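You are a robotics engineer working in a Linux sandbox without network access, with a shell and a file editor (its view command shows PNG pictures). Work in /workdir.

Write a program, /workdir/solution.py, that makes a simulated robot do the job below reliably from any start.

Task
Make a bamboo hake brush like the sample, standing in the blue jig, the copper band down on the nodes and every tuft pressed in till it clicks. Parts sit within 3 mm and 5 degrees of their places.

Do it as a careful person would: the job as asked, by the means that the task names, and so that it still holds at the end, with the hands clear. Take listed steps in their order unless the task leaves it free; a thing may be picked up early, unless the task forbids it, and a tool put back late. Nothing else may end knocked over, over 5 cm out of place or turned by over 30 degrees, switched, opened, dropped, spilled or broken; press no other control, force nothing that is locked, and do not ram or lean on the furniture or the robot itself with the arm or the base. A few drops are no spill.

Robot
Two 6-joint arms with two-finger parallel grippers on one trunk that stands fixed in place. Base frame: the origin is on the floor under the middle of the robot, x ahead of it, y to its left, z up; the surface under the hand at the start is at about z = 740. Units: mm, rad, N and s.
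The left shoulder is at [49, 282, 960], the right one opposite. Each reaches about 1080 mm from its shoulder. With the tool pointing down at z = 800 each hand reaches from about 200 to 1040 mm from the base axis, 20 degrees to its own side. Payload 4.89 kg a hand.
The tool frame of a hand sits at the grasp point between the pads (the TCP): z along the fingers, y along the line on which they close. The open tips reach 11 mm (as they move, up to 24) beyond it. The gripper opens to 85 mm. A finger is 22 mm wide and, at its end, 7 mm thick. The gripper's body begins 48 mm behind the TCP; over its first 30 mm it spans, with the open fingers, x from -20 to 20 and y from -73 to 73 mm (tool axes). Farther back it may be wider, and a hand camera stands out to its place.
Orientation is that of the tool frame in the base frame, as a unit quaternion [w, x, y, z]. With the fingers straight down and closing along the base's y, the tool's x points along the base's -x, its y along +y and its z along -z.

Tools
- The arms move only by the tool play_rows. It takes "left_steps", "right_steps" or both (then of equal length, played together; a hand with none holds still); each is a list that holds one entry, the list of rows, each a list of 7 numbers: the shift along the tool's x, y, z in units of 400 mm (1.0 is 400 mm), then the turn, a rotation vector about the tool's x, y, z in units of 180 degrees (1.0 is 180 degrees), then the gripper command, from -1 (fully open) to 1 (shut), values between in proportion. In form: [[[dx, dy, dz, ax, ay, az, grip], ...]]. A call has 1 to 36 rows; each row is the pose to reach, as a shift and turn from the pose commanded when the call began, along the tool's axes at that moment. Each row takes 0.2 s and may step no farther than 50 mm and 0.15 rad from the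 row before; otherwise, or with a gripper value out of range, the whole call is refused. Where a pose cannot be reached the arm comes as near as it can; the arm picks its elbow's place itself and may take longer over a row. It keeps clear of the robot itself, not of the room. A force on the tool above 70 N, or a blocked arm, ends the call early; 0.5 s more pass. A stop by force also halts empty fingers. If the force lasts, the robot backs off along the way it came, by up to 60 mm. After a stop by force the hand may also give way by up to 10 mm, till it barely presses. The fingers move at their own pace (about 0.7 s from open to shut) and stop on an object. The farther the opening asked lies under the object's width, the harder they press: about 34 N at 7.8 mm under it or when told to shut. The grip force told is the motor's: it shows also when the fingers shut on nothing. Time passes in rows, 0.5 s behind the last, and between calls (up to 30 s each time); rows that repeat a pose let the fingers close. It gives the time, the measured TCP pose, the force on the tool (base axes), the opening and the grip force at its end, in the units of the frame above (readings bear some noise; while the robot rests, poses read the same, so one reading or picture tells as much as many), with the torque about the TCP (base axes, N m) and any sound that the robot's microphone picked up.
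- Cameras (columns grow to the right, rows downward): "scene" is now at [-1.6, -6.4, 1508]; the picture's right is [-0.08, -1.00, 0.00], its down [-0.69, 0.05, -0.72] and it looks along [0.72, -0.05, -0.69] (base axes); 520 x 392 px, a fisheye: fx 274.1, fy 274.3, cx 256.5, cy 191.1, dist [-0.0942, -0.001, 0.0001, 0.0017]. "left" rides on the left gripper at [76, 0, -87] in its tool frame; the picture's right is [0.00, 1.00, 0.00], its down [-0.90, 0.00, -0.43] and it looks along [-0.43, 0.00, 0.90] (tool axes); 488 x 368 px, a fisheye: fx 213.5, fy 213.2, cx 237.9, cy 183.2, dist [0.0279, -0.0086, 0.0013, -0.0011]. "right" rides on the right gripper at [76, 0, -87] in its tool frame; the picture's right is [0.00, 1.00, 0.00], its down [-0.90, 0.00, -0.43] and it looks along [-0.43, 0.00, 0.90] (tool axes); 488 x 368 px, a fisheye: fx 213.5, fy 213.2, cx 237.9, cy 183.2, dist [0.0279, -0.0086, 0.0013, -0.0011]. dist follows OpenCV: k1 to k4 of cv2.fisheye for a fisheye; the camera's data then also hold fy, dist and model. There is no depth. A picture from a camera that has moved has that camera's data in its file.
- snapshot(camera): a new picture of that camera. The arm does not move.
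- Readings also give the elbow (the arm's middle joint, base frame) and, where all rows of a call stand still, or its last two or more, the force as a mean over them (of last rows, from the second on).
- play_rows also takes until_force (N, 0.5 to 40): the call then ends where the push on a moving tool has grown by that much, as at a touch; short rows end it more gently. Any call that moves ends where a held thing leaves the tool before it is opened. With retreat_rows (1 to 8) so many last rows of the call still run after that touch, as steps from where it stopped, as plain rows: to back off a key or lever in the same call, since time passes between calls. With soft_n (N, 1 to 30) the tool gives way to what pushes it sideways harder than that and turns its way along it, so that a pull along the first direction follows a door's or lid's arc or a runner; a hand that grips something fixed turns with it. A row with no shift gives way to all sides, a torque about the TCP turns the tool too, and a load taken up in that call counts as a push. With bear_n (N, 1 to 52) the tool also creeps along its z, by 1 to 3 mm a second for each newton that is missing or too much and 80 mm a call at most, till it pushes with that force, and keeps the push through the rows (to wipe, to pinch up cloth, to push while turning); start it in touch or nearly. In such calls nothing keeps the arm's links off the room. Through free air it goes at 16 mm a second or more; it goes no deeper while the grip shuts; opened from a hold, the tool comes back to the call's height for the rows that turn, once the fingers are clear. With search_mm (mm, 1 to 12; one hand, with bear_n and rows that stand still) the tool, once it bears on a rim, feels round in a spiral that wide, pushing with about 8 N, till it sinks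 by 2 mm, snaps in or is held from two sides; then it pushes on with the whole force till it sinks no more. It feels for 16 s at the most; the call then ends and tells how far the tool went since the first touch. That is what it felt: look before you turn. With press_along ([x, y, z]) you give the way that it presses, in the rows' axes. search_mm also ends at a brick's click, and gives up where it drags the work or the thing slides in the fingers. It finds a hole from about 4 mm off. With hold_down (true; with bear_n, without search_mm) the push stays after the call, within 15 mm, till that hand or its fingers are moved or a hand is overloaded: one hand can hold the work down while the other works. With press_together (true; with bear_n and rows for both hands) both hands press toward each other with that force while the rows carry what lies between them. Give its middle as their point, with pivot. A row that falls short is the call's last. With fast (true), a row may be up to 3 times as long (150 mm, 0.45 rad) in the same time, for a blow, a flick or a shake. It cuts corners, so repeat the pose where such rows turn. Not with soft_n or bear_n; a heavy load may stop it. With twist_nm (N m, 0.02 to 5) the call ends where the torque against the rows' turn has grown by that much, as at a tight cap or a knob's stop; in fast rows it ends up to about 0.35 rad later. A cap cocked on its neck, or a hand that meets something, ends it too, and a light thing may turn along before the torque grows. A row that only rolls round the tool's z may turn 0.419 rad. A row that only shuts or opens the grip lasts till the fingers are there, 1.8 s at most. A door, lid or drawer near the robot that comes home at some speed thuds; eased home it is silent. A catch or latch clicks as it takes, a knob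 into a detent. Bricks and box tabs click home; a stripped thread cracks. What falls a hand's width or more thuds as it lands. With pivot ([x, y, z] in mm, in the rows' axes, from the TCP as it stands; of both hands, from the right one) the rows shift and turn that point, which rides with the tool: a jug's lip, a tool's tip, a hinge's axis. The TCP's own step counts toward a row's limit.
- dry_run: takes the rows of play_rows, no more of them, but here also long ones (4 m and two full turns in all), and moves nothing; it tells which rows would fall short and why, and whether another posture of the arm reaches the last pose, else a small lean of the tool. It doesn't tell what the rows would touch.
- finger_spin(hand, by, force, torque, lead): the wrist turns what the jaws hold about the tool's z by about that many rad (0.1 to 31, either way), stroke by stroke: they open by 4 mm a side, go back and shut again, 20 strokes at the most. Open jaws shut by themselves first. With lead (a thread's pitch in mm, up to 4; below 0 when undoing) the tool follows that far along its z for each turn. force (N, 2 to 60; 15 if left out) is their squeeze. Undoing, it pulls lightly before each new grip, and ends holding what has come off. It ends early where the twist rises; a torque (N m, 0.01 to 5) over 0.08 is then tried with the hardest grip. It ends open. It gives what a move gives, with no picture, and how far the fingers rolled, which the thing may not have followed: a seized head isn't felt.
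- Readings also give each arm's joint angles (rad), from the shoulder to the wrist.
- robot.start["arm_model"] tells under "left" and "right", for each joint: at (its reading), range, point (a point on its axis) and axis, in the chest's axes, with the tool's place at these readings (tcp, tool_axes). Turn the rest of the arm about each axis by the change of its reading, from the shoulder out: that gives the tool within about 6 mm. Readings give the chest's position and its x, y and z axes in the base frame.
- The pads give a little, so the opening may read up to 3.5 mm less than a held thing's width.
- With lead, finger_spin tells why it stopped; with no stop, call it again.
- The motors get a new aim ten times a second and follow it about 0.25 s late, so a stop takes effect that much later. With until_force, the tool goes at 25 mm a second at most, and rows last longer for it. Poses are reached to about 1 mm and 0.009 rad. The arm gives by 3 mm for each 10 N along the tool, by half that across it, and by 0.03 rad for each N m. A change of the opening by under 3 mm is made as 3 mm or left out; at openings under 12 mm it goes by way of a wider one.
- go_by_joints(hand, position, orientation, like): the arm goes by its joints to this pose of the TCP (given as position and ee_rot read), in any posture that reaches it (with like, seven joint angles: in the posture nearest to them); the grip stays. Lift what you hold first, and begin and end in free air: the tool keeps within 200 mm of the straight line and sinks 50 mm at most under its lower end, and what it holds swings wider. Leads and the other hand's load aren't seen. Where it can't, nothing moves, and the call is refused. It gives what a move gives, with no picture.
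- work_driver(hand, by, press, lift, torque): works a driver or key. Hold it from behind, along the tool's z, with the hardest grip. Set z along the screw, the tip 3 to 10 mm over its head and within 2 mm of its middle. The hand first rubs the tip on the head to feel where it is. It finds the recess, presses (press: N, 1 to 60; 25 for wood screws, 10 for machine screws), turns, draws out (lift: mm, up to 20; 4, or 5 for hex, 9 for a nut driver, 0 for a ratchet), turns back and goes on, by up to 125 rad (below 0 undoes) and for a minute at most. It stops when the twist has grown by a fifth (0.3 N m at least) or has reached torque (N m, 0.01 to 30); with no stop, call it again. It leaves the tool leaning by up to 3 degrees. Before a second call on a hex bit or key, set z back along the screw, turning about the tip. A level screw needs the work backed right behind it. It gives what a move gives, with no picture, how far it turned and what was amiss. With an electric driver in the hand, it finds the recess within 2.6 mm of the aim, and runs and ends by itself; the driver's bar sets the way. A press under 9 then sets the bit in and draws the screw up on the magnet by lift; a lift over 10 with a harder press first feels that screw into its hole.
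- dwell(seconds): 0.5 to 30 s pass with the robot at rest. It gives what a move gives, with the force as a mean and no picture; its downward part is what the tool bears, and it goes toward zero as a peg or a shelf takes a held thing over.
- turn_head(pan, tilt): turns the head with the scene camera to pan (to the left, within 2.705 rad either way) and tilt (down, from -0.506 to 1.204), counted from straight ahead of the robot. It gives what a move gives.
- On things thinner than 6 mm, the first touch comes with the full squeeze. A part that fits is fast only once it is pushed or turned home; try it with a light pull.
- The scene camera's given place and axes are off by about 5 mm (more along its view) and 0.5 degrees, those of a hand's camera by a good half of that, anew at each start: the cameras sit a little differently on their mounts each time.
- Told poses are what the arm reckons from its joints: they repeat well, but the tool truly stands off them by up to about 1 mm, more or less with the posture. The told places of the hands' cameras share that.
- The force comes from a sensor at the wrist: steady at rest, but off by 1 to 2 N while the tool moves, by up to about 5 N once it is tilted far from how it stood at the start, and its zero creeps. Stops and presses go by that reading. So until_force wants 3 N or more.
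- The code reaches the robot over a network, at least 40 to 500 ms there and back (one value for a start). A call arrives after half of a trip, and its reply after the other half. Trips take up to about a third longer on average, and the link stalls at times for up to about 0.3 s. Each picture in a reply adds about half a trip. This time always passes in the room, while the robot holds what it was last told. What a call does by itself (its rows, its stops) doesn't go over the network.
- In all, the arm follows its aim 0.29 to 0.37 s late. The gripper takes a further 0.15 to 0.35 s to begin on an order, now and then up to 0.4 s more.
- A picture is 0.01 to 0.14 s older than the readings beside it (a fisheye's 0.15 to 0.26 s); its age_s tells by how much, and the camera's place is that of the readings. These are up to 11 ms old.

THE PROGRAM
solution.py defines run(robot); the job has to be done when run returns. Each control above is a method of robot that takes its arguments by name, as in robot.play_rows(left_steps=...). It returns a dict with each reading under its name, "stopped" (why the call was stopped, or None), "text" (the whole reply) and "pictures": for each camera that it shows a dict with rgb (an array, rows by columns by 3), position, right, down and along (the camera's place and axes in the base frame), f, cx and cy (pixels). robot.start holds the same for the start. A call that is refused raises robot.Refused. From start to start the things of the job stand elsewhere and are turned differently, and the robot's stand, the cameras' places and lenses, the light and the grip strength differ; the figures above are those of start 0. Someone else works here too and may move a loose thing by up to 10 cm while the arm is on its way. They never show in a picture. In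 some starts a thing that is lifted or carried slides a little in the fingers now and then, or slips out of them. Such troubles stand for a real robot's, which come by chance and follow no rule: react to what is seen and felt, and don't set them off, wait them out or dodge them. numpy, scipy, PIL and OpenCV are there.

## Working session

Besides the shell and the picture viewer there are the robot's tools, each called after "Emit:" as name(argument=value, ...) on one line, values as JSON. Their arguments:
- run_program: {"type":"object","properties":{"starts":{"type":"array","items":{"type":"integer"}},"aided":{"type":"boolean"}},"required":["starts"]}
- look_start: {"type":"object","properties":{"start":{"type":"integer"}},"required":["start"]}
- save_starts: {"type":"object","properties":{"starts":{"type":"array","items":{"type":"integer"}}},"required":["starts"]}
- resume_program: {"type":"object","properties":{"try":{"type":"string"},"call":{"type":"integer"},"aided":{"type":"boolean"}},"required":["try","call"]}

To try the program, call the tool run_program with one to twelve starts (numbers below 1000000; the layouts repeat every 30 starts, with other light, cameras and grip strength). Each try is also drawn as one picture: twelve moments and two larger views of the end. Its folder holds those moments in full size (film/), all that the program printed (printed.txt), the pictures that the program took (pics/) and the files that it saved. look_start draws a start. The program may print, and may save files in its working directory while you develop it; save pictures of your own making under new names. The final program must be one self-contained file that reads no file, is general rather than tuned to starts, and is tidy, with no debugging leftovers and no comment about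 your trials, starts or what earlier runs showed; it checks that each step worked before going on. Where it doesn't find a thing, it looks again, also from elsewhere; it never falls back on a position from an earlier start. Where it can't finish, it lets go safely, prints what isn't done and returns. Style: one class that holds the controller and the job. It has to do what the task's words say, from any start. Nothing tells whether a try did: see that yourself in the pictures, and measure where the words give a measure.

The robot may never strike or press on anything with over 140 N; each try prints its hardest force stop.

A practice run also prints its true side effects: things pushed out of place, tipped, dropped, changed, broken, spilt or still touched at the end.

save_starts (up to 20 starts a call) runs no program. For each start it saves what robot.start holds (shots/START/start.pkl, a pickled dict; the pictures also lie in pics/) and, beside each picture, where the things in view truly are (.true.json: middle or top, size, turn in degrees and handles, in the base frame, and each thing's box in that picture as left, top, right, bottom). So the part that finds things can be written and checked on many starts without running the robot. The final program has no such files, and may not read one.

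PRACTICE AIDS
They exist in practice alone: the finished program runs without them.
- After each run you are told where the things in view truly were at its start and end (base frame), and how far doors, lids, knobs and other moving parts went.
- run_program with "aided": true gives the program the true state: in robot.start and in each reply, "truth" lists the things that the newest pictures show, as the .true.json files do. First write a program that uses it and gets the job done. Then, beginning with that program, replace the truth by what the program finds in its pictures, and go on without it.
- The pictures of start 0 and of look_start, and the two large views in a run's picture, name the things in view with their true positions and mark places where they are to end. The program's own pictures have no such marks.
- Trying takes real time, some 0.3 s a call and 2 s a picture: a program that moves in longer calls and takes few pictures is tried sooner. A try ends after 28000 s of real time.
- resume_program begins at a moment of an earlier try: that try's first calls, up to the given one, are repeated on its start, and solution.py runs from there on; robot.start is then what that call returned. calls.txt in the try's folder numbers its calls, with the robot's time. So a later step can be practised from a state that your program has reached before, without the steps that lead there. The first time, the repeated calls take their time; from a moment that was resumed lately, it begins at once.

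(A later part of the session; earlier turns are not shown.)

View /workdir/v/a.png

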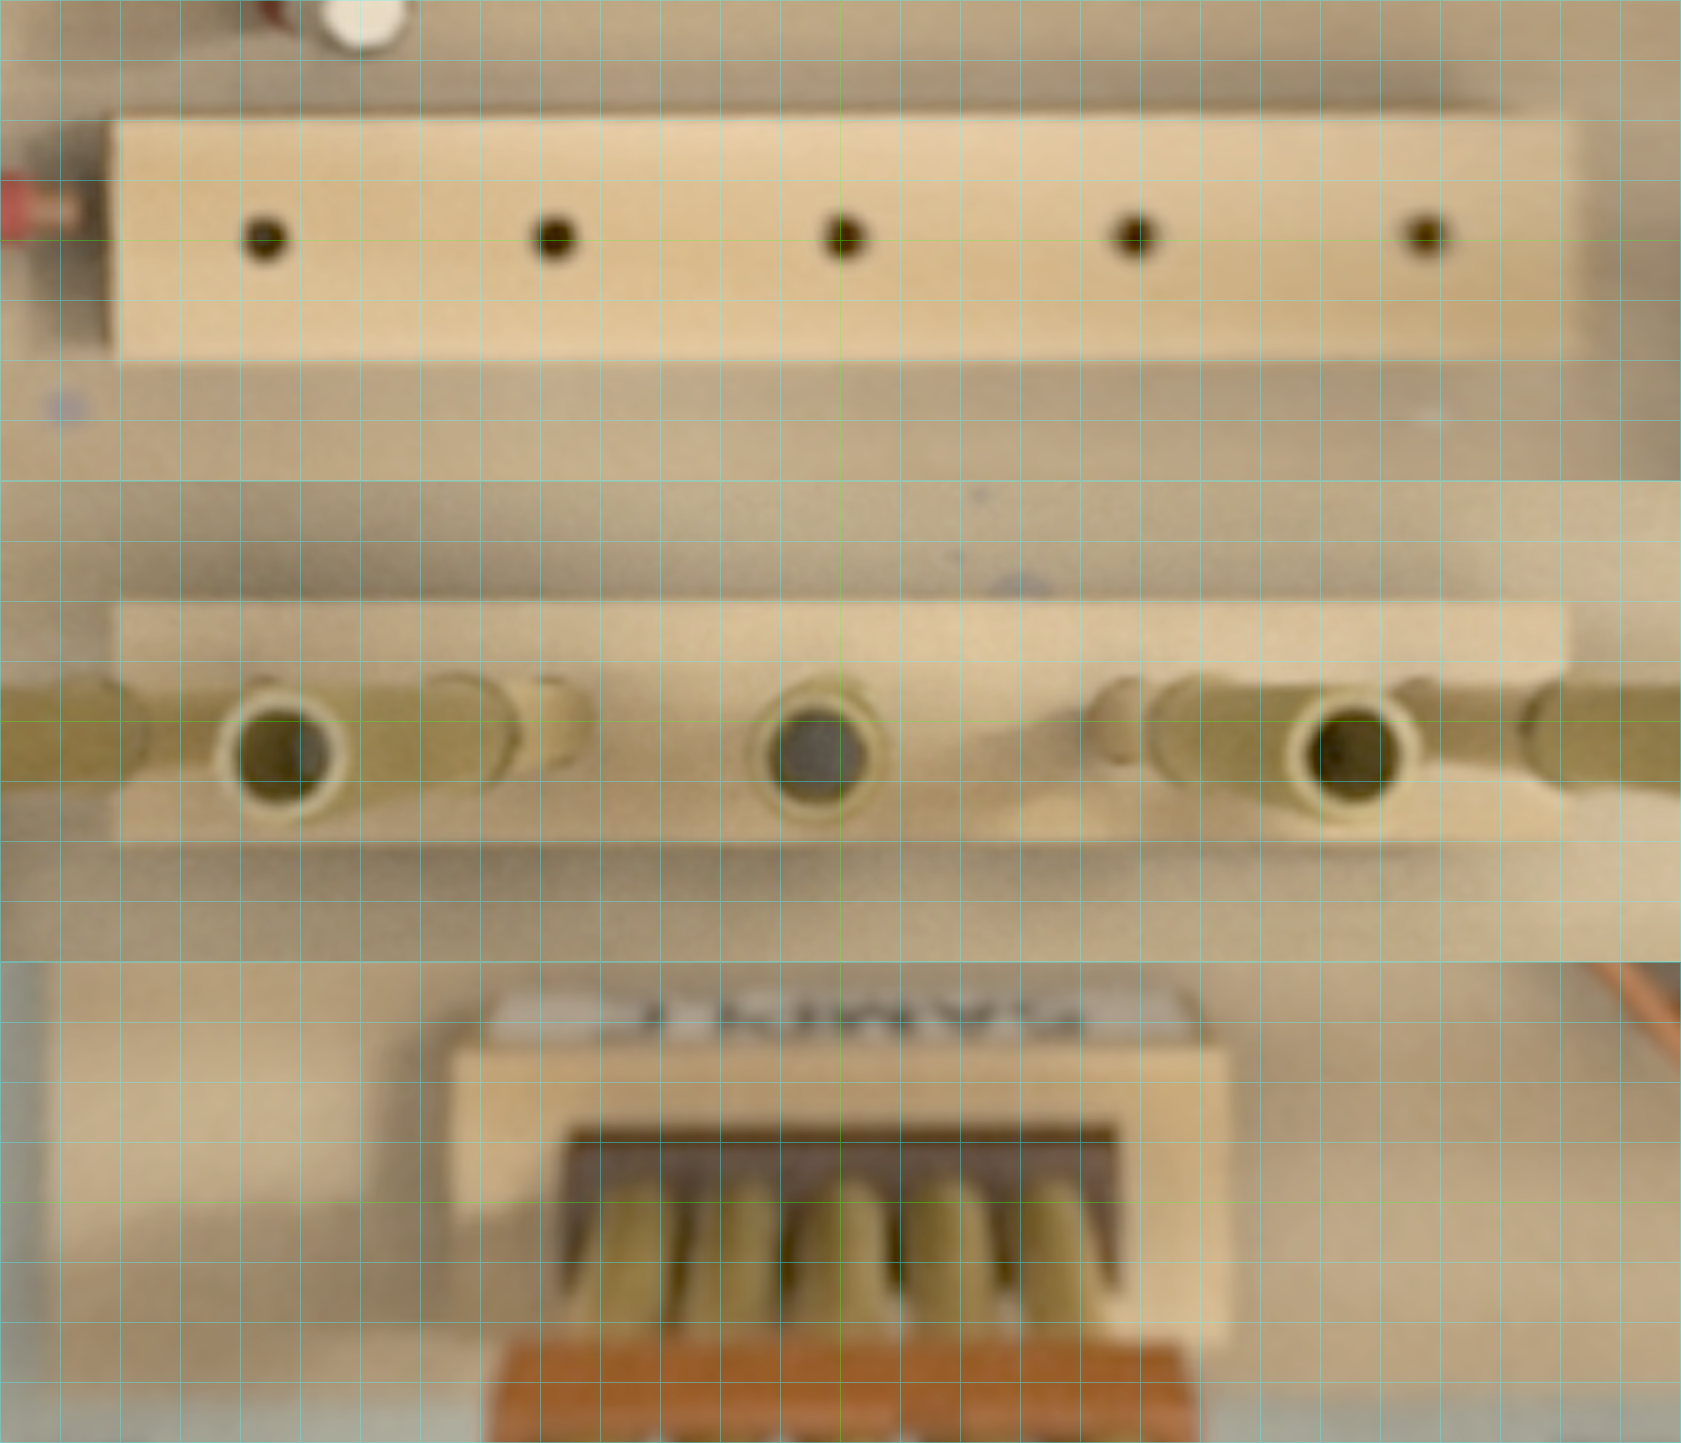

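View /workdir/v/b.png

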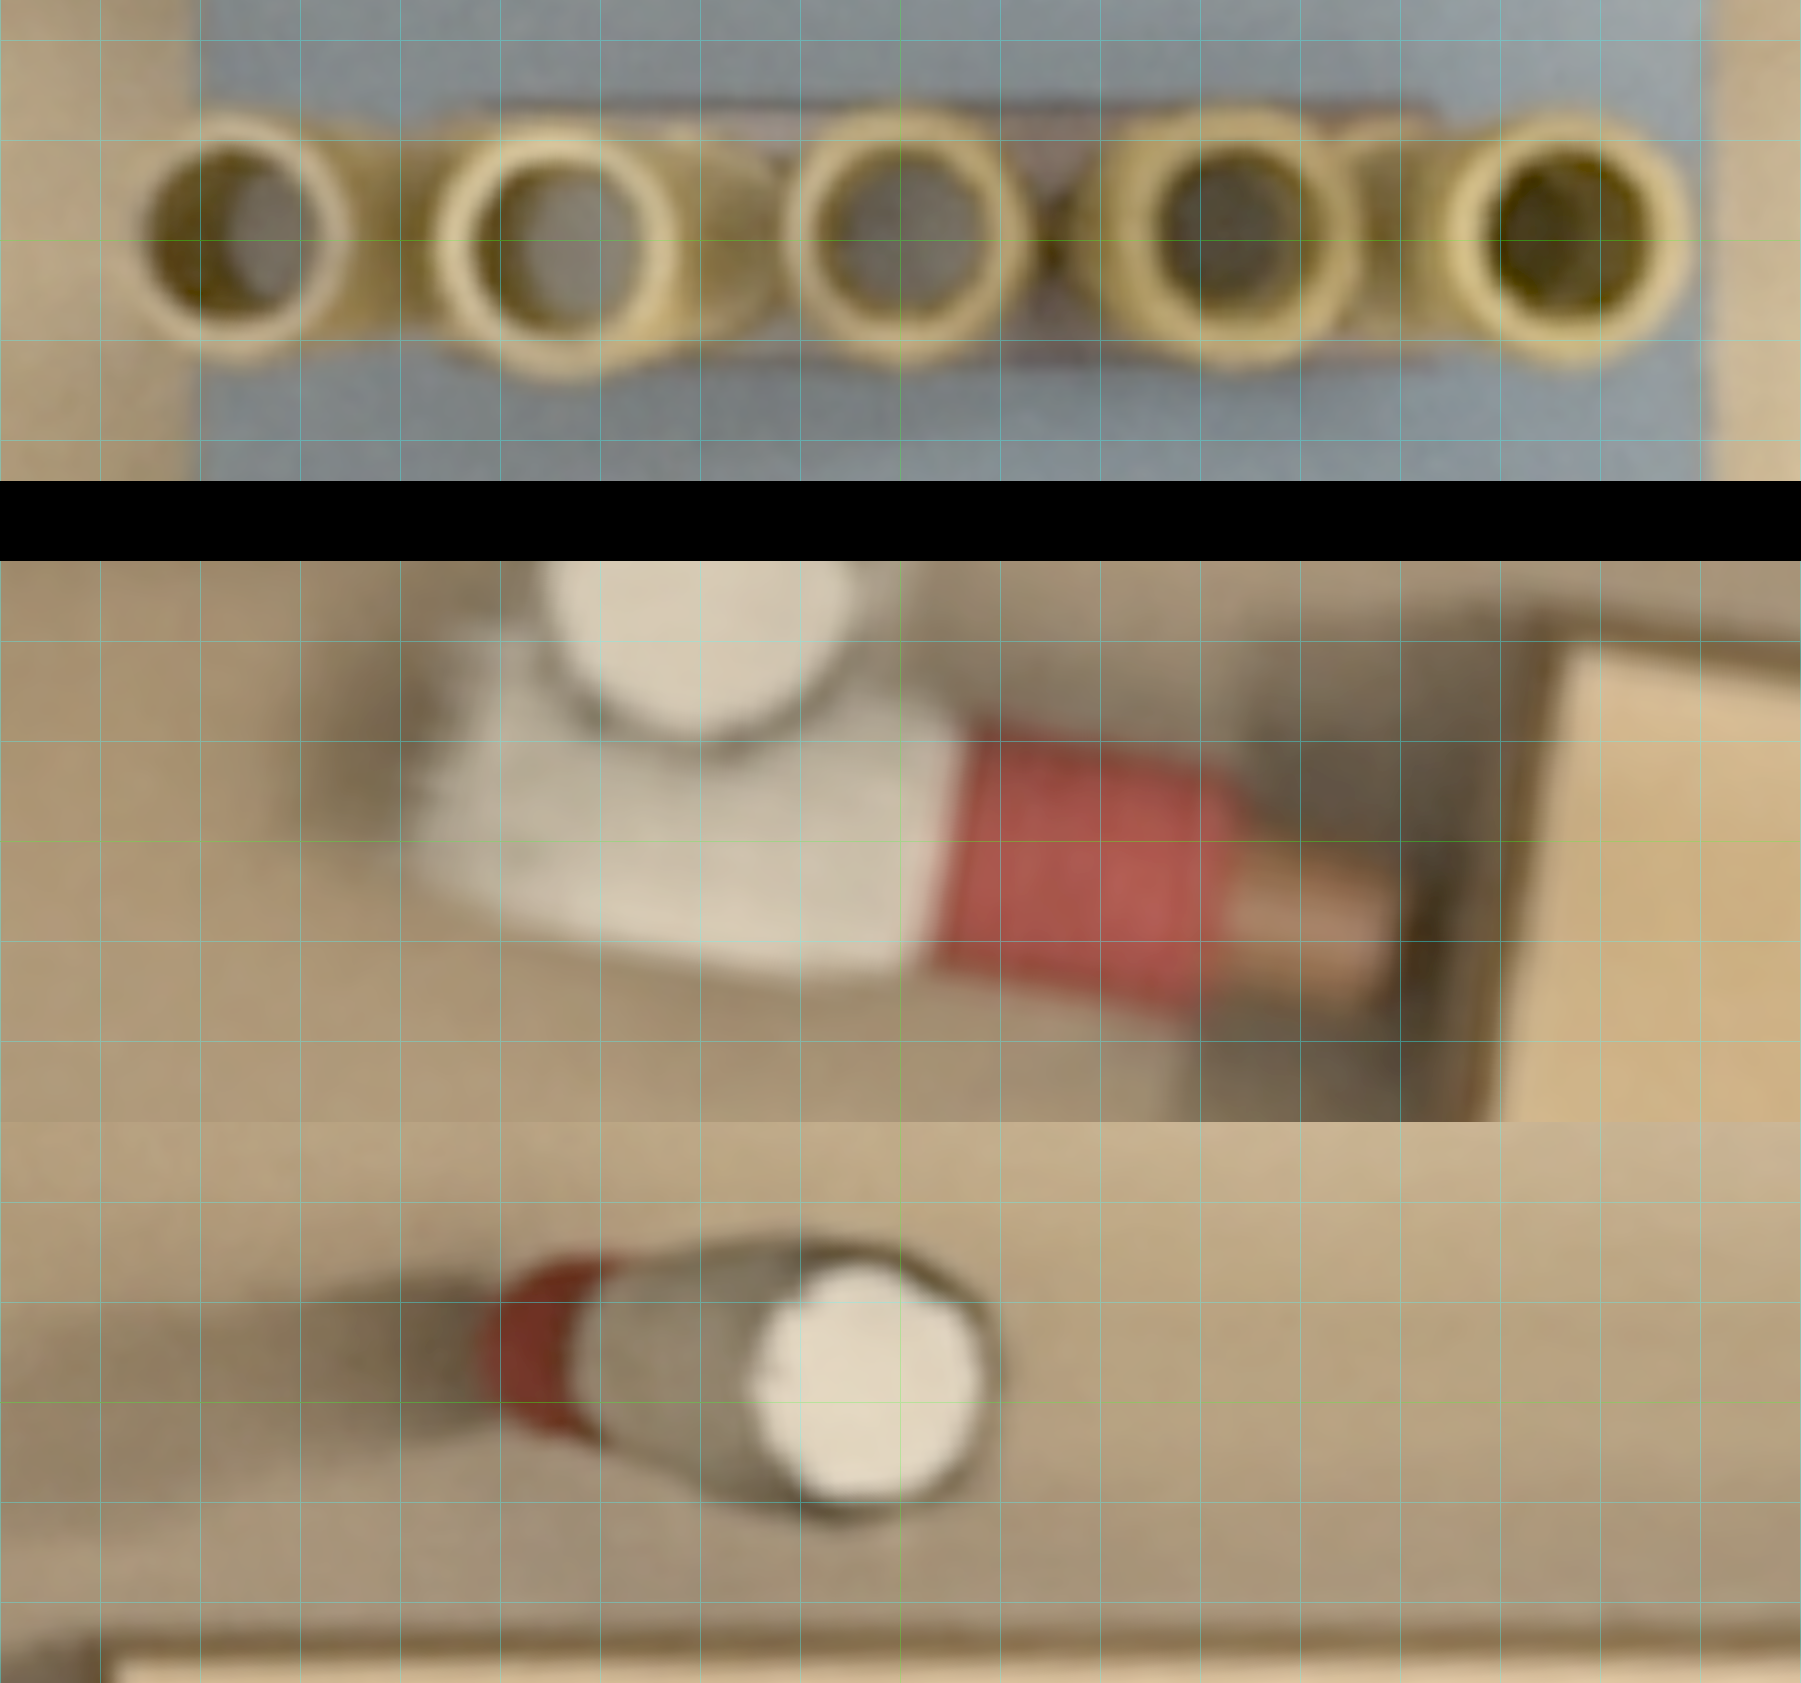

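```bash
cd /workdir; ls; ls dev runs v; cat dev/base.py; cat dev/cam.py
```

```text
dev
pics
rel.py
runs
shots
solution.py
start0
summ.py
v
dev:
base.py
cal1.py
cam.py
col.py
col2.py
e1.py
e2.py
e3.py
e4.py
e5.py
e6.py
m1.py
m2.py
mont.py

runs:
002_start1
004_start0
005_start0
006_start0
007_start0
008_start0
009_start0

v:
a.png
b.png
c.png
import time, pickle
import numpy as np
from scipy.spatial.transform import Rotation as Rot

DOWN = np.diag([-1.0, 1.0, -1.0])
def rz(a): return Rot.from_rotvec([0, 0, a]).as_matrix()
def ry(a): return Rot.from_rotvec([0, a, 0]).as_matrix()
def rx(a): return Rot.from_rotvec([a, 0, 0]).as_matrix()
def q2m(q): return Rot.from_quat([q[1], q[2], q[3], q[0]]).as_matrix()
D = np.pi / 180
np.set_printoptions(suppress=True)

class Ctl:
    def __init__(self, robot):
        self.r = robot
        self.last = robot.start
        self.cmd = {h: self.pose(h) for h in ('left', 'right')}
        self.grip = {h: 1 - 2 * min(85, self.last[h + '_grip_width']) / 85 for h in ('left', 'right')}
        self.log = []
    def pose(self, h):
        return np.array(self.last[h + '_position'], float), q2m(self.last[h + '_ee_rot'])
    def rows(self, h, way, step=45, turn=0.14):
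        p0, R0 = self.cmd[h]
        out = []
        pa, Ra = p0, R0
        for p, R in way:
            rv = Rot.from_matrix(Ra.T @ R).as_rotvec()
            n = max(1, int(np.ceil(max(np.linalg.norm(p - pa) / step, np.linalg.norm(rv) / turn))))
            for k in range(1, n + 1):
                out.append((pa + (p - pa) * k / n, Ra @ Rot.from_rotvec(rv * k / n).as_matrix()))
            pa, Ra = p, R
        return out
    def play(self, h, poses, **kw):
        while poses:
            part, poses = poses[:20], poses[20:]
            p0, R0 = self.cmd[h]
            rows = [list(map(float, np.r_[R0.T @ (p - p0) / 400, Rot.from_matrix(R0.T @ R).as_rotvec() / np.pi, self.grip[h]])) for p, R in part]
            t = time.time()
            self.last = self.r.play_rows(**{h + '_steps': [rows]}, **kw)
            self.cmd[h] = part[-1]
            p, R = self.pose(h)
            if self.last['stopped'] and 'until_force' in kw:
                d = part[-1][0] - p0; d = d / np.linalg.norm(d)
                self.cmd[h] = (p0 + d * ((p - p0) @ d), part[-1][1])
                break
            if 'bear_n' in kw:
                self.cmd[h] = (p, part[-1][1])
            elif self.last['stopped'] or np.linalg.norm(p - part[-1][0]) > 12:
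                self.cmd[h] = self.pose(h)
                print('RESYNC', self.last['text'][-400:])
                break
        return self.last
    def go(self, h, p, R=None, width=None, step=45, hold=1, **kw):
        if R is None: R = self.cmd[h][1]
        if width is not None: self.grip[h] = float(np.clip(1 - 2 * width / 85, -1, 1))
        ps = self.rows(h, [(np.array(p, float), R)], step)
        return self.play(h, ps + [ps[-1]] * hold, **kw)
    def snap(self, cam, tag=''):
        r = self.r.snapshot(camera=cam)
        self.log.append((tag, cam, r))
        return r
    def show(self, h, tag=''):
        p, R = self.pose(h); pc, Rc = self.cmd[h]
        print(tag, 't', self.last['time'], 'p', p, 'err', np.round(p - pc, 1), np.round(Rot.from_matrix(R @ Rc.T).as_rotvec() / D, 2), 'F', self.last[h + '_ft_force'], 'w', self.last[h + '_grip_width'], self.last[h + '_grip_force'], 'stop', (self.last['stopped'] or '')[:18], 'T', self.last[h + '_wrist_torque'], [l for l in self.last['text'].split('\n') if not l.startswith(('left_', 'right_', 'chest', 'head', 'time', 'left joints', 'right joints'))])
    def save(self):
        pickle.dump(self.log, open('log.pkl', 'wb'))

CAMP = np.array([76., 0, -87]); CAMA = np.array([-0.43, 0, 0.9]) / np.hypot(.43, .9)
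def look_pose(target, R, dist):
    return np.array(target, float) - R @ (CAMP + CAMA * dist)

def tr(c, name, cam='scene'):
    r = c.snap(cam, 'truth')
    out = [t for t in r['truth'] if any(n in t['name'] for n in name.split())]
    for t in out: print('   TRUE', t['name'], t['centre'], t['yaw'], t['tilt'], t['foot_top_z'])
    return out
import numpy as np, cv2, json
from PIL import Image
def loadpic(path):
    d=json.load(open(path[:-4]+'.json')); d={k:(np.array(v) if isinstance(v,list) else v) for k,v in d.items()}
    d['rgb']=np.array(Image.open(path).convert('RGB')); return d
def project(c,P):
    q=(np.asarray(P,float)-c['position'])@np.array([c['right'],c['down'],c['along']]).T
    r=np.hypot(q[...,0],q[...,1]); th=np.arctan2(r,q[...,2]); k=c['dist']; t2=th*th
    td=th*(1+t2*(k[0]+t2*(k[1]+t2*(k[2]+t2*k[3]))))/np.maximum(r,1e-9)
    return np.stack([c['cx']+c['f']*td*q[...,0],c['cy']+c['fy']*td*q[...,1]],-1)
def rect(c,o,a,b,ra,rb,s=8,grid=10):
    A,B=np.meshgrid(np.arange(-ra*s,ra*s+1)/s,np.arange(-rb*s,rb*s+1)/s)
    uv=project(c,np.array(o,float)+A[...,None]*np.array(a,float)+B[...,None]*np.array(b,float)).astype(np.float32)
    im=cv2.remap(c['rgb'],uv[...,0],uv[...,1],cv2.INTER_CUBIC)
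    if grid:
        ov=im.copy()
        for g in range(-200,201,grid):
            col=(0,255,255) if g else (0,255,0)
            cv2.line(ov,(int((g+ra)*s),0),(int((g+ra)*s),im.shape[0]),col,1); cv2.line(ov,(0,int((g+rb)*s)),(im.shape[1],int((g+rb)*s)),col,1)
        im=cv2.addWeighted(im,.7,ov,.3,0)
    return im
def gam(im,g=0.6): return (255*(im/255.)**g).astype(np.uint8)
from scipy.spatial.transform import Rotation as Rot
def fixed(c,m):
    m=np.array(m,float)
    B=np.array([c['right'],c['down'],c['along']]).T
    U,_,V=np.linalg.svd(B);B=U@V
    B2=B@Rot.from_rotvec(m[3:6]/100).as_matrix()
    d=dict(c); d['position']=c['position']+B@m[:3]; d['right'],d['down'],d['along']=B2.T
    return d
M0={'left':[5.0,-0.73,1.3,0.06,0.1,0.1],'right':[-0.8,0,-4.45,-0.2,-0.23,-0.5]}
```

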